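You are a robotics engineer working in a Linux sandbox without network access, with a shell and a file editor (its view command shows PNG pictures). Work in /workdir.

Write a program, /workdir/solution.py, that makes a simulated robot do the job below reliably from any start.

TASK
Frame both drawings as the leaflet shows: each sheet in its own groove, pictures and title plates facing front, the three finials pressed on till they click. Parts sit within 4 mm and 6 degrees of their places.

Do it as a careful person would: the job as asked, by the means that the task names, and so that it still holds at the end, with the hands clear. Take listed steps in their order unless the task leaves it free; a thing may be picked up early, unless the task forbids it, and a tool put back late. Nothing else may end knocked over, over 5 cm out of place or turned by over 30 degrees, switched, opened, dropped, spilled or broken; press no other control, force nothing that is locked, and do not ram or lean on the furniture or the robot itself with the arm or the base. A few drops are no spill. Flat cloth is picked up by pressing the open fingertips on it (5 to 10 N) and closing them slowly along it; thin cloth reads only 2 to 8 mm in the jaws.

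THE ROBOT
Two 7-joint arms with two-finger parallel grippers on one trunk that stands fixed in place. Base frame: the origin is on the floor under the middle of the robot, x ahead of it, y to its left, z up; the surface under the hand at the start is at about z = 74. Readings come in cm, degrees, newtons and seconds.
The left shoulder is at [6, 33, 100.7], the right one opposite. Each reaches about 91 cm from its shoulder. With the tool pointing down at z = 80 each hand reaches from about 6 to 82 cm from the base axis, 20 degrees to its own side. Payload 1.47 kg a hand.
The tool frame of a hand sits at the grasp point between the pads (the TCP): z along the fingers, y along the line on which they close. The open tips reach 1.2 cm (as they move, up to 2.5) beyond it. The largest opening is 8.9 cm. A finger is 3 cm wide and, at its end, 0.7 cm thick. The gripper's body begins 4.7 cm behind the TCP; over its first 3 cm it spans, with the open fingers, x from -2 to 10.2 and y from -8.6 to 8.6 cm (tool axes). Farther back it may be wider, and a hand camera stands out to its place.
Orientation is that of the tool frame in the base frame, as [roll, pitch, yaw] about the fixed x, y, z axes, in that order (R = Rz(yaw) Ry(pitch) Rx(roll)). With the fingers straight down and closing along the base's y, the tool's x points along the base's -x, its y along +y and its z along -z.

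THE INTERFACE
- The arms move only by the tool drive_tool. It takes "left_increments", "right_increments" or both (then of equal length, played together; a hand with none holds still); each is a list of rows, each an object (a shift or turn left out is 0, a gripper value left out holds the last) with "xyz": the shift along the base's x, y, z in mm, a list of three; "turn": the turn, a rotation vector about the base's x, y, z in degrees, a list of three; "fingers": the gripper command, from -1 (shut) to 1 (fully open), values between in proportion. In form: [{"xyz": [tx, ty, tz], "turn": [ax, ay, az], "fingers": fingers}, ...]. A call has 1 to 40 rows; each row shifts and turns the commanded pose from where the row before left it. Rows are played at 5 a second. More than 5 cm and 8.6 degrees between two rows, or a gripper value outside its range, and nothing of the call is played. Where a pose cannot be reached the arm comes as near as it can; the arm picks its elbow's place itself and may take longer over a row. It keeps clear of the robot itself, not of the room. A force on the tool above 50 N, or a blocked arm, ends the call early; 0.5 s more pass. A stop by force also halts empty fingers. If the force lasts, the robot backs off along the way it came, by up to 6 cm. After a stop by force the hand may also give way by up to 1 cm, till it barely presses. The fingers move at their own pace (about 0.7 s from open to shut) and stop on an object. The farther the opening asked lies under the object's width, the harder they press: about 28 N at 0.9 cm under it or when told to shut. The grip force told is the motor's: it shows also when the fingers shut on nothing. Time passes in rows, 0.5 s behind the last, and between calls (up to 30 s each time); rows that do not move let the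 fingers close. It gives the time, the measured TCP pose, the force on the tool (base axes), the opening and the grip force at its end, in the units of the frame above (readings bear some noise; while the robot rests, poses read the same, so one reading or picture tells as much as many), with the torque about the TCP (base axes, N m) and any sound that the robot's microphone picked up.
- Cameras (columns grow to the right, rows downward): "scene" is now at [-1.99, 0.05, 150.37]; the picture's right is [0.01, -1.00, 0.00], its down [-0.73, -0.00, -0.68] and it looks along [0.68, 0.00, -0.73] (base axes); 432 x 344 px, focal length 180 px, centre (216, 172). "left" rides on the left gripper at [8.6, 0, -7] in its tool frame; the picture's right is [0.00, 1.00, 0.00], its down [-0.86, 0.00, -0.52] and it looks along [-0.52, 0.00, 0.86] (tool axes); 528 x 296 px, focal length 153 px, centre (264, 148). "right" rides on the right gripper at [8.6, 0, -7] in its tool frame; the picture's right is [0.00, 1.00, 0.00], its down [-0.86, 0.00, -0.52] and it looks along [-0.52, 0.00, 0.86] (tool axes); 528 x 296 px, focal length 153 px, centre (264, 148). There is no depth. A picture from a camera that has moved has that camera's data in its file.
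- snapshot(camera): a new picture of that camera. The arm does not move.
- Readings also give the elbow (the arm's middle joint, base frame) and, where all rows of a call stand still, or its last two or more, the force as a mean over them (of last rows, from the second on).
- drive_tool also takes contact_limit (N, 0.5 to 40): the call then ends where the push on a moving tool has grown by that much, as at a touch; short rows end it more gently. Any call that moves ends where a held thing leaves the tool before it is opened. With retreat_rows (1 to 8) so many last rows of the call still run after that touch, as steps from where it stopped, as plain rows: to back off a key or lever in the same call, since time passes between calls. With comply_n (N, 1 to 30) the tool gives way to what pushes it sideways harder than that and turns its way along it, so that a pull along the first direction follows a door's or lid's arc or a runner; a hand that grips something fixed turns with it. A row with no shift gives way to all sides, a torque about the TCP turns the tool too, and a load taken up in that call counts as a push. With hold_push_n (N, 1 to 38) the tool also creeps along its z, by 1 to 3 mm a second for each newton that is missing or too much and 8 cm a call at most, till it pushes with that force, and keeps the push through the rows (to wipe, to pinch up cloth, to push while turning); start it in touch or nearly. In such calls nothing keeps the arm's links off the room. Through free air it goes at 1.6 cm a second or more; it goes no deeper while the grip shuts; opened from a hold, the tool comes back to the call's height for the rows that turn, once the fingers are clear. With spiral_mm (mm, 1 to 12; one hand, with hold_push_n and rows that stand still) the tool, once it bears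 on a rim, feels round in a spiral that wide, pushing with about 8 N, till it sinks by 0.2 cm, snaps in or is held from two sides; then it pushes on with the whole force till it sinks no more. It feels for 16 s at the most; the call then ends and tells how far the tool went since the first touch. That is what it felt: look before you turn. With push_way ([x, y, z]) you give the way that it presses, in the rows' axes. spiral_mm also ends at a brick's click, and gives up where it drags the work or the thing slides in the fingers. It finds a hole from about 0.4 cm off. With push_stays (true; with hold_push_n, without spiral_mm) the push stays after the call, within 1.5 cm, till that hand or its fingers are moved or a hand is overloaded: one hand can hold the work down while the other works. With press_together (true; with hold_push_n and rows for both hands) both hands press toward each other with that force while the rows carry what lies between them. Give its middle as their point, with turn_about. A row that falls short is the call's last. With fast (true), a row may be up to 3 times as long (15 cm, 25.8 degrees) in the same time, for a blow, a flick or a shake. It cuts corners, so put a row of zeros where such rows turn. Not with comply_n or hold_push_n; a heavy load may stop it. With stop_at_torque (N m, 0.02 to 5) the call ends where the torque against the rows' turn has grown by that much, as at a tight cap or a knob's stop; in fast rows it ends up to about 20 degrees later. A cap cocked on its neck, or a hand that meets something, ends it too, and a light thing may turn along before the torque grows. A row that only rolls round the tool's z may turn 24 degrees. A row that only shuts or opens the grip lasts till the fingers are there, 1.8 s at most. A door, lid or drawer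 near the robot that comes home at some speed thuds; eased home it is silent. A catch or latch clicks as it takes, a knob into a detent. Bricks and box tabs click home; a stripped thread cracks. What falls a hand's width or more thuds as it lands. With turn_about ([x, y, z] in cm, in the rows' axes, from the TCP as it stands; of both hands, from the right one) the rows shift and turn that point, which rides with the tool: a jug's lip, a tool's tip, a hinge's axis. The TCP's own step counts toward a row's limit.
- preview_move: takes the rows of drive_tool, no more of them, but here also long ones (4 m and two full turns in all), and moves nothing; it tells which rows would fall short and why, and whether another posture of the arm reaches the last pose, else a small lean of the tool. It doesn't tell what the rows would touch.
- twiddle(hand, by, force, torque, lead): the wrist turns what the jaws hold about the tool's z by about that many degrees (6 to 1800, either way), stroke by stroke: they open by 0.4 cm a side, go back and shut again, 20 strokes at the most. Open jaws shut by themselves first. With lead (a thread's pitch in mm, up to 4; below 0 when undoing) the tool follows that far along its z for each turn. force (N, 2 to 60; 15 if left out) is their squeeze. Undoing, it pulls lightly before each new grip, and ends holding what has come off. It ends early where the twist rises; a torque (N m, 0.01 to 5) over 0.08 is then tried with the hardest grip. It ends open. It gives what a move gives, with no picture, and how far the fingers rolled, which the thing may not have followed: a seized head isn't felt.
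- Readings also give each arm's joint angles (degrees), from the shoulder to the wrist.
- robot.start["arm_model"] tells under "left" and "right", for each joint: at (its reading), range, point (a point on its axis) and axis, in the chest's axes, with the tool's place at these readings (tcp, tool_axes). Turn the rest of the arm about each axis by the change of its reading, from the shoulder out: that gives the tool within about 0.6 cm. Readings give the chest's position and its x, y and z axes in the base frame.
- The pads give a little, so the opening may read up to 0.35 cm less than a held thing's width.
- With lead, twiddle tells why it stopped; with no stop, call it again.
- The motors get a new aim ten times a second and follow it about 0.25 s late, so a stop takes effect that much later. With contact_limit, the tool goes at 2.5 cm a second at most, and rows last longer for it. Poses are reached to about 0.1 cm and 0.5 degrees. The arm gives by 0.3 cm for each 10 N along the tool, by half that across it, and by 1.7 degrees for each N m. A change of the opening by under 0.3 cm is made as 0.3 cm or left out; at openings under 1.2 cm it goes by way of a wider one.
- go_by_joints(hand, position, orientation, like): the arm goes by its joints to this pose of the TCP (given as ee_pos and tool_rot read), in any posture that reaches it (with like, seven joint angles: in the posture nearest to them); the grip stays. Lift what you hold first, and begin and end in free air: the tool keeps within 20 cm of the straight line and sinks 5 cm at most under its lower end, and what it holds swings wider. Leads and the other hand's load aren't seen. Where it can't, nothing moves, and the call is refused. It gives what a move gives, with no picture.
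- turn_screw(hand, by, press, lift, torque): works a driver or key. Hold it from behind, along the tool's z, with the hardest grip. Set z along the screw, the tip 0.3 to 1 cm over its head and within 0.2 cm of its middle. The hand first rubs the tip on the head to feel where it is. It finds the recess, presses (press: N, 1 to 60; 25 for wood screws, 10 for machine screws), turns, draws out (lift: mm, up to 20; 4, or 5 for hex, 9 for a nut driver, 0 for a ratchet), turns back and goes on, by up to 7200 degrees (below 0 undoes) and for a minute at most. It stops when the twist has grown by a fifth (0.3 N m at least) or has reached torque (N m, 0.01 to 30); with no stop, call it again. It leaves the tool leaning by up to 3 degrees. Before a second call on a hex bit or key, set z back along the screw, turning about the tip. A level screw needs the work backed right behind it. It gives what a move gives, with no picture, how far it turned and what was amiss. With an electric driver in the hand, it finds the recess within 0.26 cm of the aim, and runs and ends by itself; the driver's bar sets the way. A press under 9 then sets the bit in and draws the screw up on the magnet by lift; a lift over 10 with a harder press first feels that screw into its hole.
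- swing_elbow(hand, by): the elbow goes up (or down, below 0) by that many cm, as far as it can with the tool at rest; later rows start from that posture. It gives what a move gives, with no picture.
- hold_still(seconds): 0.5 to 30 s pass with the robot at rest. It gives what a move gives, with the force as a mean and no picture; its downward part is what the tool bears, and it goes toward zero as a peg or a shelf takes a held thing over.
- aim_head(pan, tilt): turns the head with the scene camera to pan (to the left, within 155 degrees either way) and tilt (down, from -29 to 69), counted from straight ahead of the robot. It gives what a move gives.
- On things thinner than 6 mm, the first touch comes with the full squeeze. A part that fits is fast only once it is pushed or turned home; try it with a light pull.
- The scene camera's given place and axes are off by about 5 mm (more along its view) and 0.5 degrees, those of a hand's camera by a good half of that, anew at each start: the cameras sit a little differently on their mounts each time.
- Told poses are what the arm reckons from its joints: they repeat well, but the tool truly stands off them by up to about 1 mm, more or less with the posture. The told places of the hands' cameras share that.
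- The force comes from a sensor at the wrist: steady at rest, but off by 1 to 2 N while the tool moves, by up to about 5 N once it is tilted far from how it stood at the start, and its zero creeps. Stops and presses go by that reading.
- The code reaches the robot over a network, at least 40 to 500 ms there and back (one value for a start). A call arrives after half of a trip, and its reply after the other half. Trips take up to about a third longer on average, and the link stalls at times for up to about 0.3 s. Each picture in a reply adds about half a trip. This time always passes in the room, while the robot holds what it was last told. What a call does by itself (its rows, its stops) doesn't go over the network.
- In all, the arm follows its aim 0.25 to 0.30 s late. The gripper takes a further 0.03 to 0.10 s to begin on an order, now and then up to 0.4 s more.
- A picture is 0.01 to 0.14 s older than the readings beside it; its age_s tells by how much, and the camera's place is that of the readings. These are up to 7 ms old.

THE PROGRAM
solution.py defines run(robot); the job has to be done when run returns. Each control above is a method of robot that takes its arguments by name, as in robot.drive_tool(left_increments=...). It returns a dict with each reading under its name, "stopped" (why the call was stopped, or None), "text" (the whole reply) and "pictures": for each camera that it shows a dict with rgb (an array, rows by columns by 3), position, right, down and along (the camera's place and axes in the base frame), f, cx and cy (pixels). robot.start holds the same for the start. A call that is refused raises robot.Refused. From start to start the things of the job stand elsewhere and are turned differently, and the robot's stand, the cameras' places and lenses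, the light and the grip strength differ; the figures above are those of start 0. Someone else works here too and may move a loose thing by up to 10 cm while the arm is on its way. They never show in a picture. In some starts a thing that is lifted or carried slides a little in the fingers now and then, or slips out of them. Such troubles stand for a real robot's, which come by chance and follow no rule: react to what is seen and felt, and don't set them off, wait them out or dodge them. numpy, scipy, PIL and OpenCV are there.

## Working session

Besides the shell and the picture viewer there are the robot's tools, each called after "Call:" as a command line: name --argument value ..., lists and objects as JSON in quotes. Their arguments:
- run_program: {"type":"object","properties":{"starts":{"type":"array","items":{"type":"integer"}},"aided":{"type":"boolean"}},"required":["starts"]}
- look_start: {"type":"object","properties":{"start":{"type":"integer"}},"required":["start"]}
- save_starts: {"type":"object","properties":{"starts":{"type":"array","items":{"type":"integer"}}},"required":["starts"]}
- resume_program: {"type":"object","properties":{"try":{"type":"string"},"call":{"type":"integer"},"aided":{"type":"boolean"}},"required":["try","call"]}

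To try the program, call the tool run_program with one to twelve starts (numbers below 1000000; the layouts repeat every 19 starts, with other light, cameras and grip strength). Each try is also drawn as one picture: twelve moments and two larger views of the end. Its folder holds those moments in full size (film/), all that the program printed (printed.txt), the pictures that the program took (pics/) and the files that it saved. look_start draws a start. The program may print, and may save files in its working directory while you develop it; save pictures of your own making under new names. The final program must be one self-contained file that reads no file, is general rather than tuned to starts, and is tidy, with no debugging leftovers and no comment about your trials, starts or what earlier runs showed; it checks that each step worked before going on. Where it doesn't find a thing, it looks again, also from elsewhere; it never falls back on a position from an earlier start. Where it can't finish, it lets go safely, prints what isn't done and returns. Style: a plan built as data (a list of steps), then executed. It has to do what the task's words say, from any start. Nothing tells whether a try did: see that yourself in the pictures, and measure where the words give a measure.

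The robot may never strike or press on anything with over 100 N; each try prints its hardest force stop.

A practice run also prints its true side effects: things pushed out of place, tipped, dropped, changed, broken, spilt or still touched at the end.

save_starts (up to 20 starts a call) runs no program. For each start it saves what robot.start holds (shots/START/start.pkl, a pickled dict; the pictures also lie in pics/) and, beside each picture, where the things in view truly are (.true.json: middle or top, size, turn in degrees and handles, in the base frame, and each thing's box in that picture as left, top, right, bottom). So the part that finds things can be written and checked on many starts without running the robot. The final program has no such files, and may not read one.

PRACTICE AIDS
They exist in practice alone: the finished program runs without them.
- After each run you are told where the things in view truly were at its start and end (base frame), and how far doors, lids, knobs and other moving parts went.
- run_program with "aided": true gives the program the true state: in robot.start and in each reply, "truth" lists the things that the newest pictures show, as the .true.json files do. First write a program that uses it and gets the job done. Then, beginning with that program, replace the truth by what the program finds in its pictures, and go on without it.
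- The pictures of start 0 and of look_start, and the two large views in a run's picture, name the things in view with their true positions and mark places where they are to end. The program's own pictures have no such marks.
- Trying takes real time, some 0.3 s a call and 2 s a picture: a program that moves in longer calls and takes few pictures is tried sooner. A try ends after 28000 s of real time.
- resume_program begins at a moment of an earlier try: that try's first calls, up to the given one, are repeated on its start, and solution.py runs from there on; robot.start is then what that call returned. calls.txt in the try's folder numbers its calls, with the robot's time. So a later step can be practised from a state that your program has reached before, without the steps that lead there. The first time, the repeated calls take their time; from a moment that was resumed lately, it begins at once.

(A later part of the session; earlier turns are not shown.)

```bash
cd /workdir && cat src/c_shapes.py src/d_sight.py
```

```text
# ---------------------------------------------------------------------------- shapes

Placed = namedtuple("Placed", "shape pose")


class Solid:
    """A convex lump. Each edge is a row of its two ends and the normals of its two faces."""

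    def __init__(self, corners):
        self.corners = np.array(corners, float)
        hull = ConvexHull(self.corners)
        normals = hull.equations[:, :3]
        self.planes = np.unique(hull.equations.round(5), axis=0)
        self.low, self.high = self.corners.min(axis=0), self.corners.max(axis=0)
        self.edges = np.array([[*self.corners[np.delete(hull.simplices[face], k)], normals[face], normals[other]]
                               for face, others in enumerate(hull.neighbors) for k, other in enumerate(others)
                               if face < other and normals[face] @ normals[other] < 0.9999])

    def distance(self, points):
        """Roughly how far points lie outside; below zero inside."""
        return (points @ self.planes[:, :3].T + self.planes[:, 3]).max(axis=-1)

    def hides(self, eye, points):
        """Which points lie behind or inside it, seen from the eye."""
        at_eye = self.planes[:, :3] @ eye + self.planes[:, 3] + 0.02
        at_point = points @ self.planes[:, :3].T + self.planes[:, 3] + 0.02
        with np.errstate(divide="ignore", invalid="ignore"):
            crossing = at_eye / (at_eye - at_point)
        enters = np.where(at_point < at_eye, crossing, 0.0).max(axis=1)
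        leaves = np.where(at_point > at_eye, crossing, 1.0).min(axis=1)
        return (enters < leaves) & ~((at_eye > 0) & (at_point > 0)).any(axis=1)


def corners(xs, ys, zs):
    return np.array(list(itertools.product(xs, ys, zs)), float)


def box(width, depth, bottom, top, x=0.0, y=0.0):
    return Solid(corners((x - width / 2, x + width / 2), (y - depth / 2, y + depth / 2), (bottom, top)))


def circle(x, y, z, radius, count=12):
    return np.array([(x, y, z) + radius * heading(360 * i / count) for i in range(count)])


def oblong(x, y, z, width, depth):
    return np.array([(x + i * width / 2, y + j * depth / 2, z) for i, j in ((-1, -1), (1, -1), (1, 1), (-1, 1))])


def turned(*rings):
    """A round solid about z, from rings given as (height, radius)."""
    return Solid(np.vstack([circle(0, 0, z, radius, 16) for z, radius in rings]))


class Shape:
    """Solids, each with the name of its colour, and the rims of the holes in their top faces."""

    def __init__(self, *pieces, holes=()):
        self.colours, self.solids = zip(*pieces)
        rims = [[a, b, Z, Z] for hole in holes for a, b in zip(hole, np.roll(hole, 1, axis=0))]
        self.edges = np.vstack([solid.edges for solid in self.solids] + [np.reshape(rims, (-1, 4, 3))])
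        self.corners = np.vstack([solid.corners for solid in self.solids])
        self.low, self.high = self.corners.min(axis=0), self.corners.max(axis=0)
        self.middle = (self.low + self.high) / 2
        self.radius = np.linalg.norm(self.high - self.low) / 2
        self.flat = (self.high - self.low).min() < 0.5

    def distance(self, points):
        return np.min([solid.distance(points) for solid in self.solids], axis=0)

    def bulk(self):
        """For tests of clearance: sixteen corners of each solid, and the directions of all faces."""
        lumps = [solid if len(solid.corners) <= 16 else Solid(corners(*zip(solid.low, solid.high))) for solid in self.solids]
        normals = np.vstack([solid.planes[:, :3] for solid in lumps])
        normals = np.unique((normals * np.sign(normals @ (1, 0.01, 0.1))[:, None]).round(3), axis=0)
        return np.array([np.resize(solid.corners, (16, 3)) for solid in lumps]), normals

    def filling(self):
        """Points spread through the solids that have the shape's main colour."""
        points = np.random.default_rng(0).uniform(self.low, self.high, (600, 3))
        main = [solid.distance(points) for colour, solid in zip(self.colours, self.solids) if colour == self.colours[0]]
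        return points[np.min(main, axis=0) < 0][:80]

    def halo(self):
        """Points a little outside its outline as seen from the front."""
        points = np.random.default_rng(0).uniform(self.low - 1.2, self.high + 1.2, (1200, 3)) * (1, 0, 1)
        return points[abs(self.distance(points) - 0.8) < 0.4][:50]


TABLE, TABLE_FRONT, TABLE_BACK, TABLE_SIDE, SAFE_SIDE = 74.0, 23.0, 85.0, 66.0, 58.5
POST_PITCH, POST_LINE, POST_HEIGHT, PIN_HEIGHT = 12.2, 1.4, 13.6, 2.1
SHEET_WIDTH, SHEET_HEIGHT, SHEET_THICKNESS, GROOVE_PITCH = 10.8, 13.5, 0.3, 0.62
PLATE_LINE, RAIL_THICKNESS = -3.1, 1.2

# Each shape has its origin where it bears on what carries it; its front is its -y side.
PLINTH = Shape(("walnut", box(29.0, 9.2, -2.25, 0)),
               holes=[oblong(i * POST_PITCH, POST_LINE, 0, 1.3, 1.9) for i in (-1, 0, 1)]
               + [oblong(i * POST_PITCH / 2, PLATE_LINE, 0, 5.8, 0.45) for i in (-1, 1)])
POST = Shape(("walnut", box(2.2, 3.0, 0, POST_HEIGHT)), ("walnut", box(1.2, 1.8, -1.5, 0)),
             ("beech", turned((POST_HEIGHT, 0.4), (POST_HEIGHT + PIN_HEIGHT, 0.4))))
RAIL = Shape(("walnut", box(27.2, 3.2, 0, RAIL_THICKNESS)),
             holes=[circle(i * POST_PITCH, 0, RAIL_THICKNESS, 0.5) for i in (-1, 0, 1)])
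FINIAL = Shape(("gold", turned((0, 0.84), (1.15, 0.84))),
               ("gold", turned((1.36, 0.55), (1.69, 0.84), (2.14, 0.95), (2.59, 0.84), (3.0, 0.4))))
LEAFLET = Shape(("paper", box(48, 0.5, 0, 32)))
TUFT = Shape(("cloth", box(3, 3, -1, 1)))


def sheet(colour):
    return Shape((colour, box(SHEET_WIDTH, SHEET_THICKNESS, 0, SHEET_HEIGHT)))


def window_mount(border=1.5):
    inner = SHEET_WIDTH - 2 * border
    sides = [box(border, SHEET_THICKNESS, 0, SHEET_HEIGHT, x=i * (SHEET_WIDTH - border) / 2) for i in (-1, 1)]
    bars = [box(inner, SHEET_THICKNESS, z, z + border) for z in (0, SHEET_HEIGHT - border)]
    return Shape(*[("green", solid) for solid in sides + bars])


def title_plate(colour):
    return Shape((colour, box(5.6, 0.3, -1.0, 1.8)))


SHEET_SLOTS = {"drawing": -10.5, "mount": -6.0, "pane": -1.5, "backing": 3.0}


def rack(sign):
    slots = [oblong(x, 6 * sign, 0, 0.4, 11.0) for x in SHEET_SLOTS.values()]
    return Shape(("beech", box(27.7, 24.9, -1.65, 0)), holes=slots)


@functools.cache
def gripper(opening):
    """The fingers, their links, the body and the camera, in the tool's frame."""
    half, tip = opening / 2, tip_reach(opening)
    solids = []
    for side in (-1, 1):
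        solids += [Solid(corners((-1.5, 1.5), (side * half, side * (half + 0.7)), (tip - 3.7, tip))),
                   Solid(corners((-1.5, 1.5), (side * half, side * (half + 1.35)), (tip - 3.7, tip - 1.3))),
                   Solid(np.vstack([corners((-1.5, 1.5), (side * half, side * (half + 2.0)), (tip - 3.5,)),
                                    corners((-1.5, 1.5), (side * 0.3, side * (half / 2 + 5.9)), (-4.7, -6.0))]))]
    solids += [Solid(np.vstack([corners((-2.3, 2.3), (-4.5, 4.5), (-4.7,)), corners((-3.3, 3.3), (-5.2, 5.2), (-7, -14))])),
               box(2.5, 3.8, -14, -8.5, x=-4.25), box(3.0, 3.0, -10, -6.4, x=9.6), box(8.0, 3.0, -12, -9, x=6)]
    return Shape(*[("black", solid) for solid in solids])


@functools.cache
def limb(length):
    return Shape(("white", turned((-4, 6.0), (length + 4, 6.0))))


def limbs(chain, joints):
    """The upper arm, the forearm and the wrist as placed shapes."""
    tool, points, _ = chain.forward(joints)
    ends = [points[0], points[3], points[4], apply(tool, -19 * Z)]
    return [Placed(limb(round(np.linalg.norm(b - a))), frame(a, b - a, X + Y + Z / 7)) for a, b in zip(ends, ends[1:])]


def screened(eye, points, things):
    """Which points lie behind these placed shapes, seen from the eye."""
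    rays = points - eye
    rays /= np.linalg.norm(rays, axis=1, keepdims=True)
    result = np.zeros(len(points), bool)
    for shape, at in things:
        to_middle = apply(at, shape.middle) - eye
        near = np.flatnonzero(to_middle @ to_middle - (rays @ to_middle) ** 2 < shape.radius ** 2)
        if len(near):
            back = inverse(at)
            local_eye, local = apply(back, eye), apply(back, points[near])
            for colour, solid in zip(shape.colours, shape.solids):
                if colour != "glass" and solid.distance(local_eye) > 0:
                    result[near] |= solid.hides(local_eye, local)
    return result


class Obstacles:
    """Placed shapes, each solid taken as the box around it."""

    def __init__(self, things):
        self.frames = np.array([at @ pose((s.low + s.high) / 2) for shape, at in things for s in shape.solids])
        self.halves = np.array([(s.high - s.low) / 2 for shape, _ in things for s in shape.solids])

    def gap(self, shape, at, most=4.0):
        """How far a shape at this pose keeps from all of them; below zero where it overlaps one."""
        local = inverse(at) @ self.frames
        outside = np.abs(np.einsum("mji,mj->mi", local[:, :3, :3], shape.middle - local[:, :3, 3])) - self.halves
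        near = np.linalg.norm(outside.clip(0), axis=1) < shape.radius + most
        if not near.any():
            return most
        lumps, normals = shape.bulk
        sides, middles = local[near, :3, :3].transpose(0, 2, 1), local[near, :3, 3]
        crossed = np.cross(sides[:, :, None], np.eye(3)).reshape(-1, 9, 3) + 1e-6
        axes = np.concatenate([sides, crossed, np.broadcast_to(normals, (len(sides),) + normals.shape)], axis=1)
        axes = axes / np.linalg.norm(axes, axis=2, keepdims=True)
        extent = (np.abs(axes @ sides.transpose(0, 2, 1)) * self.halves[near, None]).sum(axis=2)
        spans = (lumps @ axes.reshape(-1, 3).T - np.einsum("maj,mj->ma", axes, middles).ravel())
        apartness = np.maximum(spans.min(axis=1), -spans.max(axis=1)).reshape(-1, *extent.shape) - extent
        return min(most, float(apartness.max(axis=2).min()))


class Body:
    """A thing of the job. Its place is kept relative to what carries it: another body, a hand or nothing."""

    def __init__(self, name, shape, place=None, carrier=None):
        self.name, self.shape, self.place, self.carrier = name, shape, place, carrier
        self.complaints, self.shunned = 0, []

    @property
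    def known(self):
        return self.place is not None and getattr(self.carrier, "known", True)

    @property
    def pose(self):
        return self.place if self.carrier is None else self.carrier.pose @ self.place

    @property
    def middle(self):
        return apply(self.pose, self.shape.middle)

    @property
    def placed(self):
        return Placed(self.shape, self.pose)

    def failures(self, hand, tool):
        """The cost of a tool pose that has been tried on it in vain."""
        return 15 * sum(one is hand and np.dot(apart(tool, bad), (1, 0.1)) < 1.2 for one, bad in self.shunned)

    def put(self, at, carrier=None):
        self.place, self.carrier = at if carrier is None else inverse(carrier.pose) @ at, carrier


# ---------------------------------------------------------------------------- fitting edges to pictures

Probes = namedtuple("Probes", "points pixels normals lengths peaks weights")
Fit = namedtuple("Fit", "pose length support share matches")

# A material's ranges of warmth and of greenness, and how much its lightness and warmth count as greenness.
# The faint ones hardly differ from the table.
Colour = namedtuple("Colour", "warmth greenness by_lightness by_warmth faint", defaults=[0.0, 0.0, False])
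COLOURS = {"walnut": Colour((0.15, 1.0), (-0.4, -0.025), 0.06), "board": Colour((0.45, 0.8), (-0.12, -0.025), 0.06),
           "beech": Colour((0.15, 1.0), (-0.2, 0.3)), "gold": Colour((0.22, 2.5), (0.11, 0.7), 0.05),
           "green": Colour((-0.4, 0.31), (0.065, 0.4), -0.025), "cream": Colour((0.08, 0.25), (-0.015, 0.025), 0.0, -0.12),
           "cloth": Colour((-3.0, -0.35), (-0.5, 0.5)), "silver": Colour((-0.2, 0.14), (-0.04, 0.04), faint=True),
           "blue": Colour((-0.2, 0.14), (-0.045, -0.006), -0.015, -0.12, True),
           "glass": Colour((-0.2, 0.9), (0.012, 0.07), 0.0, -0.12, True)}


class Camera:
    """What has been learnt of a camera: how it truly sits on its mount, and its colour cast."""

    def __init__(self, name):
        self.name, self.offset, self.white = name, np.eye(4), None


class View:
    """One picture, with the robot's own parts as they stood in it."""

    def __init__(self, camera, picture, screens):
        self.camera, self.screens = camera, screens
        self.rgb = picture["rgb"].astype(np.float32)
        axes = np.column_stack([picture[key] for key in ("right", "down", "along")])
        self.told = pose(picture["position"], Rotation.from_matrix(axes).as_matrix())
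        self.focal, self.centre = picture["f"], np.array([picture["cx"], picture["cy"]])
        self.size = np.array(self.rgb.shape[1::-1])

    @property
    def pose(self):
        return self.told @ self.camera.offset

    def project(self, points, at=None):
        """Pixels and depths of points in the base frame."""
        local = apply(inverse(self.pose if at is None else at), points)
        depth = np.maximum(local[..., 2], 0.5)
        return self.centre + self.focal * local[..., :2] / depth[..., None], local[..., 2]

    def shows(self, pixels, depth, margin=2):
        return (depth > 1.0) & ((pixels > margin) & (pixels < self.size - margin)).all(axis=-1)

    def sample(self, image, pixels):
        where = (pixels - 0.5).astype(np.float32).reshape(len(pixels), -1, 2)
        values = cv2.remap(image, where, None, cv2.INTER_CUBIC, borderMode=cv2.BORDER_REPLICATE)
        return values.reshape(pixels.shape[:-1] + image.shape[2:])

    def hidden(self, points, things):
        """Which points are screened by the robot or by these placed shapes."""
        return screened(self.pose[:3, 3], points, list(things) + self.screens)

    def table(self):
        """The colours that it shows at points spread over the table."""
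        points = corners(np.arange(26, 80, 2), np.arange(-44, 45, 2), [TABLE])
        pixels, depth = self.project(points)
        pixels = pixels[self.shows(pixels, depth) & ~self.hidden(points, [])]
        return 1 + (self.sample(self.rgb, pixels).clip(0) if len(pixels) > 10 else self.rgb.reshape(-1, 3))

    def beyond(self):
        """A mask of the pixels that look past the working part of the table."""
        pixels = np.stack(np.meshgrid(*map(np.arange, self.size)), axis=-1)
        rays = np.dstack([(pixels - self.centre) / self.focal, np.ones(pixels.shape[:2])]) @ self.pose[:3, :3].T
        x = self.pose[0, 3] + rays[..., 0] * (TABLE - self.pose[2, 3]) / np.minimum(rays[..., 2], -1e-3)
        return (x > TABLE_BACK) | (x < TABLE_FRONT - 3)

    def balance(self):
        """Learns the camera's colour cast from the grey of the table."""
        self.camera.white = np.median(self.table / self.table.mean(axis=1, keepdims=True), axis=0)

    def tints(self):
        """For each pixel its lightness, warmth (red against blue) and greenness, as logarithms against the table."""
        smooth = cv2.GaussianBlur(self.rgb, (0, 0), 0.6) / self.camera.white
        red, green, blue = cv2.split(np.log(smooth + 8).astype(np.float32))
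        grey = np.log(np.percentile(self.table.mean(axis=1), 65) + 8)
        return (red + green + blue) / 3 - grey, red - blue, green - (red + blue) / 2

    def likeness(self, colour):
        """For each pixel, from 0 to 1, how well it has the colour."""
        lightness, warmth, greenness = self.tints
        colour, result = COLOURS[colour], 1.0
        greenness = greenness + colour.by_lightness * lightness + colour.by_warmth * warmth
        if colour.faint:
            greenness = cv2.GaussianBlur(greenness, (0, 0), 1.0)
        for tint, (low, high), soft in zip((warmth, greenness), colour, (0.06, 0.008 if colour.faint else 0.015)):
            result = result * np.clip(np.minimum(tint - low, high - tint) / soft + 0.5, 0, 1)
        return result

    def gleam(self, things):
        """For each pixel, from 0 to 1, how well it stands out: it is lighter than the table around, or wood is behind it."""
        lightness = np.uint8(np.clip(128 + 100 * self.tints[0], 0, 255))
        around = cv2.medianBlur(np.where(self.cover(things + self.screens), np.uint8(128), lightness), 51)
        return np.maximum(np.clip((lightness - (around + 6.0)) / 8, 0, 1), self.cover(things, ("walnut", "beech"), -2))

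    def cover(self, things, colours=None, rim=1):
        """A mask of the pixels that the solids of these colours take up, with a rim added or taken off."""
        mask = np.zeros(self.rgb.shape[:2], np.uint8)
        for shape, at in things:
            for colour, solid in zip(shape.colours, shape.solids):
                pixels, depth = self.project(apply(at, solid.corners))
                if (colours is None or colour in colours) and depth.max() > 1 and depth.min() > -3:
                    cv2.fillConvexPoly(mask, cv2.convexHull((pixels - 0.5).round().astype(np.int32)), 1)
        return (cv2.dilate if rim > 0 else cv2.erode)(mask, np.ones((2 * abs(rim) + 1,) * 2)) > 0

    def slope(self, points, normals, about, at=None):
        """Pixels by which edge points move along their normals for each cm and degree of a twist of frame `about`."""
        at = self.pose if at is None else at
        local = apply(inverse(at), points)
        tilt = -(normals * local[:, :2]).sum(axis=1) / local[:, 2]
        way = (np.column_stack([normals, tilt]) * self.focal / local[:, 2:]) @ at[:3, :3].T
        return np.hstack([way @ about[:3, :3], np.radians(np.cross(points - about[:3, 3], way)) @ about[:3, :3]])

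    def probe(self, things, others, reach):
        """Cuts the visible edges of placed shapes into short pieces and finds the colour steps across each."""
        edges = np.vstack([np.concatenate([apply(at, shape.edges[:, :2]), shape.edges[:, 2:] @ at[:3, :3].T], axis=1)
                           for shape, at in things])
        facing = np.einsum("nkj,nj->nk", edges[:, 2:], self.pose[:3, 3] - edges[:, 0]) > 0
        bend = (edges[:, 2] * edges[:, 3]).sum(axis=1)
        rounded = (bend > 0.6) & (bend < 0.99995)
        ends = edges[np.where(rounded, facing.sum(axis=1) == 1, facing.any(axis=1)), :2]
        pixels, depth = self.project(ends)
        spans = np.minimum(np.linalg.norm(pixels[:, 1] - pixels[:, 0], axis=1), 400)
        counts = np.where((depth.max(axis=1) > 1) & (spans > 0.5), np.ceil(spans / 7), 0).astype(int)
        edge = np.repeat(np.arange(len(ends)), counts)
        piece = np.arange(len(edge)) - np.repeat(np.cumsum(counts) - counts, counts)
        shares = (piece[:, None] + np.linspace(0.1, 0.9, 5)) / counts[edge, None]
        points = ends[edge, :1] + shares[..., None] * (ends[edge, 1:] - ends[edge, :1])
        pixels, depth = self.project(points)
        keep = self.shows(pixels, depth).all(axis=1)
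        keep[keep] = ~self.hidden(points[keep, ::2].reshape(-1, 3), things + others).reshape(-1, 3).any(axis=1)
        if not keep.any():
            return None
        points, pixels = points[keep, 2], pixels[keep]
        along = pixels[:, -1] - pixels[:, 0]
        lengths = np.linalg.norm(along, axis=1) + 1e-6
        normals = along[:, ::-1] * (-1, 1) / lengths[:, None]
        offsets = np.arange(-reach - 1.5, reach + 1.6, 0.5)
        profile = self.sample(self.rgb, pixels[:, None] + offsets[:, None, None] * normals[:, None, None]).mean(axis=2)
        step = np.linalg.norm(profile[:, 2:] - profile[:, :-2], axis=2)
        before, here, after = step[:, :-2], step[:, 1:-1], step[:, 2:]
        strength = np.where((here > before) & (here >= after), here, 0)
        places = offsets[2:-2] + 0.25 * (after - before) / np.maximum(2 * here - before - after, 1e-3)
        best = np.argsort(-strength, axis=1)[:, :4]
        strength = np.take_along_axis(strength, best, axis=1)
        weights = strength ** 2 / (strength ** 2 + 6.0 ** 2) * np.sqrt(strength / (strength[:, :1] + 1e-6))
        return Probes(points, pixels[:, 2], normals, np.minimum(lengths / 5.6, 1.5),
                      np.take_along_axis(places, best, axis=1), weights)


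def agreement(offsets, peaks, weights, blur):
    """How well each probe, moved by its offset, meets each of its colour steps."""
    return weights * np.exp(-0.5 * ((offsets[..., None] - peaks) / blur) ** 2)


def settle(slope, peaks, weights, lengths, start, prior, blurs):
    """Moves the unknowns (in units of their spread) till the probes lie on the steps nearest to them."""
    x, rows = start, np.arange(len(peaks))
    for blur in blurs:
        met = agreement(slope @ x, peaks, weights, blur)
        nearest = met.argmax(axis=1)
        weight = lengths * met[rows, nearest] / max(blur, 0.7) ** 2
        x = np.linalg.solve((slope.T * weight) @ slope + np.eye(len(x)), slope.T @ (weight * peaks[rows, nearest]) - prior)
    return x


def fit_edges(pieces, start, spread, views, others, about=None, focus=np.inf):
    """The pose near `start` at which the edges of the pieces (shapes placed in its frame) match the views.

    `spread` holds the likely error along and about each axis of the frame `about`; edges count
    less where they are farther from it than `focus`.
    """
    about = start if about is None else about
    spread, total, random = np.array(spread, float), np.zeros(6), np.random.default_rng(0)
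    extent = max(np.linalg.norm(apply(start @ at, shape.middle) - about[:3, 3]) + shape.radius for shape, at in pieces)
    doubt = spread[:3].max() + np.radians(spread[3:].max()) * extent / 2
    for stage in range(3):
        at = about @ twist(total * spread) @ inverse(about) @ start
        things = [Placed(shape, at @ local) for shape, local in pieces]
        found = []
        for view in views:
            scale = view.focal / max(np.linalg.norm(view.pose[:3, 3] - about[:3, 3]), 8.0)
            probes = view.probe(things, others, np.clip(2.5 * doubt * scale, 3, 24) if stage == 0 else 3)
            if probes is not None:
                nearness = 1 / (1 + (np.linalg.norm(probes.points - about[:3, 3], axis=1) / focus) ** 4)
                found.append((view, probes._replace(lengths=probes.lengths * nearness)))
        if not found:
            return Fit(start, 0.0, 0.0, 0.0, [])
        slope = np.vstack([view.slope(p.points, p.normals, about) for view, p in found]) * spread
        peaks, weights, lengths = (np.concatenate([getattr(p, key) for _, p in found]) for key in ("peaks", "weights", "lengths"))
        starts = [np.zeros(6)]
        if stage == 0:
            tries = random.normal(size=(1500, 6))
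            blur = np.clip(0.4 * np.median(np.linalg.norm(slope, axis=1)), 0.8, 3.0)
            scores = agreement(tries @ slope.T, peaks, weights, blur).max(axis=2) @ lengths
            starts += list(tries[np.argsort(-scores)[:12]])
        blurs = (blur, blur, 0.7 * blur + 0.2, 1.0, 0.8, 0.8) if stage == 0 else (1.0, 0.8, 0.6, 0.6)
        ends = [settle(slope, peaks, weights, lengths, x, total, blurs) for x in starts]
        step = max(ends, key=lambda x: agreement(slope @ x, peaks, weights, 0.7).max(axis=1) @ lengths - 0.3 * x @ x)
        total = total + step
    matches, support = [], 0.0
    for view, p in found:
        met = agreement(view.slope(p.points, p.normals, about) * spread @ step, p.peaks, p.weights, 0.7)
        offsets = p.peaks[np.arange(len(met)), met.argmax(axis=1)]
        weight = met.max(axis=1) * p.lengths
        matches.append((view, apply(inverse(at), p.points), p.pixels + offsets[:, None] * p.normals, p.normals, weight))
        support += weight.sum()
    return Fit(about @ twist(total * spread) @ inverse(about) @ start, lengths.sum(), support, support / lengths.sum(), matches)


MOUNT_DOUBT = np.array([0.3, 0.3, 0.4, 0.35, 0.35, 0.35])
ARM_DOUBT = np.array([0.05, 0.05, 0.05, 0.08, 0.08, 0.08])
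ON_TABLE = np.array([1.0, 1.0, 0.02, 0.02, 0.02, 2.0])


def calibrate(camera, sightings):
    """Finds how a camera sits on its mount, and returns the corrected poses of the things that it saw.

    A sighting is a thing's pose, the spread of that pose and its matches in some views.
    """
    views = list({id(match[0]): match[0] for _, _, matches in sightings for match in matches}.values())
    spreads = np.array([MOUNT_DOUBT] + [ARM_DOUBT] * len(views) + [spread for _, spread, _ in sightings])
    x = np.zeros_like(spreads)
    for blur in (6.0, 2.0, 1.0, 0.6, 0.5, 0.5):
        changes = [twist(six) for six in x * spreads]
        system, pull = np.eye(x.size), -x.ravel()
        for thing, (at, _, matches) in enumerate(sightings, 1 + len(views)):
            at = at @ changes[thing]
            for view, local, pixels, normals, weight in matches:
                shot = 1 + views.index(view)
                eye = view.told @ changes[0] @ changes[shot]
                points = apply(at, local)
                miss = ((pixels - view.project(points, eye)[0]) * normals).sum(axis=1)
                slope = np.zeros((len(points),) + x.shape)
                slope[:, 0] = slope[:, shot] = -view.slope(points, normals, eye, eye)
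                slope[:, thing] = view.slope(points, normals, at, eye)
                slope = (slope * spreads).reshape(len(points), -1)
                weighted = slope.T * (weight / (1 + (miss / blur) ** 2) / 0.6 ** 2)
                system += weighted @ slope
                pull += weighted @ miss
        x += np.linalg.solve(system, pull).reshape(x.shape)
    camera.offset = twist(x[0] * spreads[0])
    return [at @ twist(six) for (at, _, _), six in zip(sightings, (x * spreads)[1 + len(views):])]
```

```bash
cd /workdir && cat src/e_hunt.py src/f_parts.py src/g_shop.py
```

```text
# ---------------------------------------------------------------------------- searching by colour

KINDRED = {"walnut": ("walnut", "board"), "board": ("walnut", "board"), "silver": ("glass", "blue", "cream")}


class Evidence:
    """What some views say for (up to 1) and against (down to -1) a thing of one colour being at a point.
    Silver mirrors its surroundings, so it counts only where it gleams, and little speaks against it."""

    def __init__(self, views, colour, others):
        self.views, self.maps, self.mirrors = views, [], colour == "silver"
        for view in views:
            like = view.likeness(colour)
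            screened = view.cover([thing for thing in others if thing.shape.colours[0] not in ("beech", "glass")])
            verdict = np.where(screened, like * (colour != "glass"), 2 * like - 1)
            if self.mirrors:
                verdict = 1.15 * like * view.gleam(others) - 0.15
            verdict[view.cover(others, ("paper", *KINDRED.get(colour, [colour]))) | view.cover(view.screens)] = 0
            verdict[view.beyond & COLOURS[colour].faint] = 0
            self.maps.append(verdict.astype(np.float32))

    def at(self, points):
        total, count = np.zeros(points.shape[:-1]), 0.3
        for view, verdict in zip(self.views, self.maps):
            pixels, depth = view.project(points)
            columns, rows = np.moveaxis(np.clip(pixels, 0, view.size - 1).astype(int), -1, 0)
            said = np.where(view.shows(pixels, depth, 0), verdict[rows, columns], 0)
            total, count = total + said, count + np.abs(said)
        return total / np.maximum(count, 0.6 * min(len(self.views), 4))

    def on(self, points, poses):
        """The mean verdict on the points of a shape at each of many poses."""
        return self.at(points @ poses[:, :3, :3].transpose(0, 2, 1) + poses[:, None, :3, 3]).mean(axis=1)

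    def of(self, shape, poses):
        """The verdict on a shape at each of many poses. A flat one also has to end where its colour ends."""
        return self.on(shape.filling, poses) - (0.5 * self.on(shape.halo, poses) if shape.flat else 0)

    def overlap(self, thing):
        """From 0 to 1, how well a placed shape's outline and the patch of its colour around it agree."""
        hits, faults = 0.0, 0.1
        for view, verdict in zip(self.views, self.maps):
            scale = view.focal / max(view.project(apply(thing.pose, thing.shape.middle))[1], 5.0)
            inner, edge, near = (view.cover([thing], thing.shape.colours[:1], rim) for rim in (0, 1, 2 + int(1.2 * scale)))
            hits += verdict[inner].clip(0).sum() / scale ** 2
            faults += (verdict[near & ~edge].clip(0).sum() - verdict[inner].clip(None, 0).sum()) / scale ** 2
        return np.interp(hits / (hits + faults), (0, 1), (0.4 * self.mirrors, 1))

    def improve(self, shape, start, spread):
        """A pose near `start` with a better verdict; `spread` is along and about the base's axes."""
        random, best = np.random.default_rng(0), start
        for scale in (1.0, 0.8, 0.6, 0.4, 0.3):
            steps = random.normal(size=(80, 6)) * spread * scale
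            steps[0] = 0
            about = pose(apply(best, shape.middle))
            tries = about @ twist(steps) @ inverse(about) @ best
            best = about @ twist(steps[np.argsort(-self.of(shape, tries))[:6]].mean(axis=0)) @ inverse(about) @ best
        return best

    def sweep(self, shape, rests, spots, count, yaws=range(0, 360, 12)):
        """The best few poses of a shape that rests in one of these ways on one of these spots."""
        poses = []
        for rest in rests:
            lowest = apply(rest, shape.corners - shape.middle)[:, 2].min()
            middles = spots - lowest * Z
            verdicts = self.at(middles[:, None] + shape.radius / 6 * np.vstack([np.eye(3)[:2], -np.eye(3)[:2]])).mean(axis=1)
            middles = middles[np.argsort(-verdicts + 1e-3 * np.random.default_rng(0).random(len(spots)))[:600]]
            for yaw in yaws:
                some = np.repeat([spin(Z, yaw) @ rest @ pose(-shape.middle)], len(middles), axis=0)
                some[:, :3, 3] += middles
                poses.append(some)
        return self.choose(shape, np.concatenate(poses), count)

    def scatter(self, shape, spots, count):
        """The best few of many poses, turned at random, that pass through places of the shape's colour over these spots."""
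        random = np.random.default_rng(0)
        places = (spots[:, None] + np.arange(0.3, 20, 1.2)[:, None] * Z).reshape(-1, 3)
        places = places[np.argsort(-self.at(places) + 0.1 * random.random(len(places)))[:400]]
        poses = twist(np.c_[random.choice(places, 8000), Rotation.random(8000, random_state=0).as_rotvec(degrees=True)])
        return self.choose(shape, poses @ twist(np.c_[-random.choice(shape.filling, 8000), np.zeros((8000, 3))]), count)

    def choose(self, shape, poses, count):
        """The best few of these poses that differ from each other."""
        poses = poses[np.argsort(-self.of(shape, poses))[:3000]]
        found = []
        while len(poses) and len(found) < count:
            found.append(poses[0])
            far = np.linalg.norm(poses[:, :3, 3] - poses[0, :3, 3], axis=1) > shape.radius / 2
            poses = poses[far | (np.einsum("nij,ij->n", poses[:, :3, :3], poses[0, :3, :3]) < 2.4)]
        return found


# ---------------------------------------------------------------------------- the parts of the frame

Hold = namedtuple("Hold", "tool width opening cost")

# alike: turns of the shape that change nothing
# rests: the ways in which it can stand or lie; stops: the ways in which it may be put down to be taken anew
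# mouth: its height over its seat as it first enters; inside: the height under which it is safely in
# play: how far it may be off in x and y as it enters; wobble, slew: how far it may lean and be turned in its rack
Kind = namedtuple("Kind", "name shape alike rests stops holds mouth inside play wobble slew", defaults=[0.4, 0.15])


def holds(points, closings, angles, bites, straight=-Z):
    """All ways to take a shape, as tool poses in its frame, each with what speaks against it.

    A point is (place, cost), a closing (axis, width, opening, cost) and a bite (how far the tips
    go past the point, how far the point lies off the middle of the pads, cost).
    """
    result = []
    for (point, a), (axis, width, opening, b), angle, (past, off, c), side in itertools.product(
            points, closings, angles, bites, (1, -1)):
        way = apply(spin(axis, angle), straight)
        tool = frame(point, way, np.cross(side * axis, way)) @ shift(-off, 0, past - tip_reach(width))
        result.append(Hold(tool, width, opening, a + b + c))
    return sorted(result, key=lambda hold: hold.cost)


def both_ways(*values):
    return sorted({sign * value for value in values for sign in (1, -1)})


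def all_round(*rests):
    return [spin(Z, yaw) @ rest for rest in rests for yaw in range(0, 360, 45)]


HALF_TURN = spin(Z, 180)
CORNER_BITES = [(0.75, off, 4) for off in both_ways(0.75)] + [(0.55, off, 7) for off in both_ways(0.95)]
POST_HOLDS = holds([(z * Z, cost) for z, cost in ((11.2, 0), (9.5, 4), (6.8, 8), (4.0, 12), (1.5, 16), (0.6, 20))],
                   [(Y, 3.0, 5.2, 0), (X, 2.2, 4.4, 6), (Y, 3.0, 3.9, 8), (X, 2.2, 3.1, 14)],
                   both_ways(0, 30, 45, 60, 90, 120), [(2.0, 0, 0), (0.8, 0, 3), (0.1, 0, 9)] + CORNER_BITES)
POST_RESTS = [SAME, spin(X, 90), spin(Y, 90)]
FLAT_RESTS = [spin(X, 90), SAME, spin(Y, 90)]
SHEET_CLOSINGS = [(Y, SHEET_THICKNESS, 2.2, 0), (Y, SHEET_THICKNESS, 1.4, 8), (Y, SHEET_THICKNESS, 4.4, 10)]
SHEET_BITES = [(2.5, 0, 0), (0.9, 0, 12)]
SHEET_HOLDS = holds([(SHEET_HEIGHT * Z, 0)], SHEET_CLOSINGS, both_ways(0, 15), [(3.0, 0, 0), (0.9, 0, 14), (0.5, 0, 28)])
SHEET_HOLDS += holds([(0 * Z, 10)], SHEET_CLOSINGS, (150, 180, 210), SHEET_BITES)
for flank in (1, -1):
    SHEET_HOLDS += (holds([((5.2 * flank, 0, 13.5), 20)], SHEET_CLOSINGS, flank * np.array([0, 40, 90]), [(3.2, 0, 0), (2.0, 0, 6)])
                    + holds([((5.4 * flank, 0, 6.75), 10)], SHEET_CLOSINGS, flank * np.array([60, 90, 120]), SHEET_BITES)
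                    + holds([((5.2 * flank, 0, 0), 20)], SHEET_CLOSINGS, flank * np.array([90, 140, 180]), [(2.5, 0, 0)]))
SHEET_HOLDS.sort(key=lambda hold: hold.cost)
SHEET_STOPS = all_round(*[spin(X, -55) @ spin(Y, angle) for angle in (0, 90, 180, 270)])
PLATE_ENDS = [(X, 5.6, 7.0, 0), (X, 5.6, 6.4, 8)]
PLATE_HOLDS = (holds([(0.9 * Z, 0)], PLATE_ENDS, both_ways(0, 16, 22, 30, 40),
                     [(past, off, cost) for past, cost in ((0.55, 0), (0.4, 3)) for off in both_ways(0, 0.5)])
               + holds([(1.3 * Z, 20)], PLATE_ENDS, both_ways(30, 38, 45, 55), [(0, off, 0) for off in both_ways(1.5)])
               + holds([(0.4 * Z, 10)], PLATE_ENDS, both_ways(60, 90, 120, 135, 150), [(0, off, 0) for off in both_ways(0, 1.2, 1.5)])
               + holds([((x, 0, 0.4), 30) for x in both_ways(0, 2)], [(Z, 2.8, 4.2, 0)], range(0, 360, 45),
                       [(0, off, 0) for off in both_ways(0, 1.5)], X))
PLATE_HOLDS.sort(key=lambda hold: hold.cost)
FINIAL_HOLDS = holds([(2.14 * Z, 0)], [(Y, 1.9, 3.7, 0), (Y, 1.9, 2.8, 8)], both_ways(0, 30, 45, 60, 90),
                     [(1.7, 0, 0), (0.7, 0, 3)] + CORNER_BITES)
RAIL_HOLDS = holds([((x, 0, 0.6), abs(x) * 3) for x in both_ways(0, 4)], [(Y, 3.2, 5.2, 0), (Y, 3.2, 4.2, 8)],
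                   both_ways(0, 20), [(1.15, 0, 0), (0.35, 0, 12)])


def post_kind(name, alike):
    return Kind(name, POST, alike, POST_RESTS, all_round(spin(Y, 90), spin(Y, -90), spin(X, 90)), POST_HOLDS, 1.5, 0.95, (0.15, 0.15))


def sheet_kind(name, shape, alike):
    return Kind(name, shape, alike, FLAT_RESTS, SHEET_STOPS, SHEET_HOLDS, POST_HEIGHT, 9.0, (0.2, 0.14))


def plate_kind(colour):
    return Kind("plate", title_plate(colour), [SAME], FLAT_RESTS, all_round(spin(X, -90), SAME), PLATE_HOLDS, 1.0, 0.65, (0.13, 0.11), 3.0, 0.8)


END_POST, MIDDLE_POST = post_kind("end post", [SAME]), post_kind("middle post", [SAME, HALF_TURN])
BACKING, PANE = sheet_kind("backing", sheet("board"), [SAME]), sheet_kind("pane", sheet("glass"), [SAME])
POT, LEAF = sheet_kind("drawing", sheet("cream"), [SAME]), sheet_kind("drawing", sheet("blue"), [SAME])
MOUNT = sheet_kind("mount", window_mount(), [SAME])
TOP_RAIL = Kind("rail", RAIL, [SAME, HALF_TURN], [SAME, spin(X, 90)], all_round(SAME)[:4], RAIL_HOLDS,
                PIN_HEIGHT, 1.3, (0.12, 0.12))
KNOB = Kind("finial", FINIAL, [spin(Z, a) for a in range(0, 360, 15)], [SAME, spin(Y, 85)],
            [SAME] + all_round(spin(Y, 85)), FINIAL_HOLDS, PIN_HEIGHT - RAIL_THICKNESS, 0.55, (0.12, 0.12))
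SIGNS = {"left": 1, "right": -1}


class Part(Body):
    """A part with its home in the rack of one side and its seat on the plinth."""

    def __init__(self, name, kind, side, home, seat):
        super().__init__(name, kind.shape)
        self.kind, self.side, self.home, self.seat = kind, side, home, seat
        self.last_seen = self.gripped = self.doubt = self.carry = self.picture = None
        self.folds, self.slide = np.empty((0, 3)), 0.0
        self.strayed = self.put_off = False

    @property
    def held(self):
        return isinstance(self.carrier, Hand)

    def take_up(self, carry, place, doubt):
        """Notes that it is gripped, with how far its place in the fingers may be off sideways and in its turn."""
        self.strayed, self.folds, self.slide = self.carrier is None, self.folds[:0], 0.0
        self.carrier, self.carry, self.place, self.gripped, self.doubt = carry.hand, carry, place, place, doubt

    def lose(self):
        self.last_seen, self.place, self.carrier = self.pose, None, None


def ways_up(part, at):
    """The poses that a sheet may be taken to have; a plain one has no top."""
    return [at] if part.kind.name == "drawing" else [at, at @ shift(z=SHEET_HEIGHT) @ spin(Y, 180)]


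def parts():
    """The kit, by name. In the racks all parts face the robot; the plinth's -x end is its left end."""
    kit = []

    def add(name, kind, side, home, seat, turn=0):
        home = shift(home[0], SIGNS[side] * home[1], home[2]) @ spin(Z, turn - 90)
        kit.append(Part(name, kind, side, home, pose(seat) @ spin(Z, turn)))

    top = POST_HEIGHT + RAIL_THICKNESS
    for side, sign in SIGNS.items():
        add(f"{side} post", END_POST, side, (2, -4, 0), (-sign * POST_PITCH, POST_LINE, 0), 90 - 90 * sign)
        add(f"{side} finial", KNOB, side, (-5, -4, 0), (-sign * POST_PITCH, POST_LINE, top))
        add(f"{side} title plate", plate_kind("gold" if sign > 0 else "silver"), side, (-10.5, -4, 0.2),
            (-sign * POST_PITCH / 2, PLATE_LINE, 0))
        for groove, kind in enumerate((BACKING, POT if sign > 0 else LEAF, MOUNT, PANE)):
            add(f"{side} {kind.name}", kind, side, (SHEET_SLOTS[kind.name], 6, -1.4),
                (-sign * POST_PITCH / 2, POST_LINE + (1.5 - groove) * GROOVE_PITCH, 0))
    add("middle post", MIDDLE_POST, "left", (2, -9.8, 0), (0, POST_LINE, 0))
    add("middle finial", KNOB, "left", (-5, -9.8, 0), (0, POST_LINE, top))
    kit.append(Part("top rail", TOP_RAIL, "right", shift(0, 9.9, 0.8), shift(0, POST_LINE, POST_HEIGHT)))
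    return {part.name: part for part in kit}


# ---------------------------------------------------------------------------- the workplace

RACK_TOP, PLINTH_TOP = TABLE + 1.8, TABLE + 2.4
FURNITURE = [Placed(Shape(("table", box(200, 200, -10, 0))), shift(TABLE_FRONT + 100, 0, TABLE)),
             Placed(Shape(("wall", box(20, 200, 0, 100))), shift(TABLE_BACK + 18, 0, TABLE))]


class Shop:
    """The robot and all that is known of the things around it."""

    def __init__(self, robot):
        self.link = Link(robot)
        self.hands = {side: Hand(self.link, side) for side in SIGNS}
        self.cameras = {name: Camera(name) for name in ("scene", *SIGNS)}
        self.plinth, self.leaflet = Body("plinth", PLINTH), Body("leaflet", LEAFLET)
        self.racks = {side: Body(f"{side} rack", rack(sign)) for side, sign in SIGNS.items()}
        self.parts, self.cloth = parts(), []

    @property
    def stands(self):
        return [*self.racks.values(), self.plinth]

    @property
    def midline(self):
        """The y of the line between the racks, which is the middle of the workplace."""
        return np.mean([body.pose[1, 3] for body in self.racks.values() if body.known] or 0)

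    def things(self, *but):
        return [body.placed for body in (*self.stands, self.leaflet, *self.parts.values()) if body.known and body not in but]

    def carried_by(self, body):
        return [part for part in self.parts.values() if part.carrier is body]

    def other_hand(self, hand):
        return next(other for other in self.hands.values() if other is not hand)

    def obstacles(self, hand, *but):
        """What a hand has to keep clear of. The other hand is parked while it moves."""
        other = self.other_hand(hand)
        return Obstacles(self.things(*but) + FURNITURE + [Placed(gripper(FULL_OPENING), other.park)] + limbs(other.chain, other.rest))

    def hands_for(self, place):
        """Both hands, the one on the side of the place first."""
        return sorted(self.hands.values(), key=lambda hand: hand.sign * (self.midline - place[1]))

    def look(self, name):
        picture = self.link.robot.snapshot(camera=name)["pictures"][name]
        screens = [Placed(gripper(round(hand.opening, 1)), hand.pose) for hand in self.hands.values()]
        screens += [arm for hand in self.hands.values() if hand.side != name for arm in limbs(hand.chain, hand.joints)]
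        view = View(self.cameras[name], picture, screens)
        if view.camera.white is None:
            view.balance()
        return view

    def ground(self, spots):
        """The spots, each at the height of the table or of the rack or plinth that stands there."""
        spots = np.array(spots, float)
        spots[:, 2] = TABLE
        for body in self.stands:
            if body.known:
                spots[body.shape.distance(apply(inverse(body.pose), spots + Z)) < 0, 2] = body.pose[2, 3]
        return spots

    def spots(self, pitch, about=None, within=None):
        """A grid over the table, or over the part of it near a place."""
        spots = corners(np.arange(TABLE_FRONT, TABLE_BACK, pitch), np.arange(-TABLE_SIDE, TABLE_SIDE, pitch), [TABLE])
        if about is not None:
            spots = spots[np.linalg.norm(spots[:, :2] - about[:2], axis=1) < within]
        return self.ground(spots)
```

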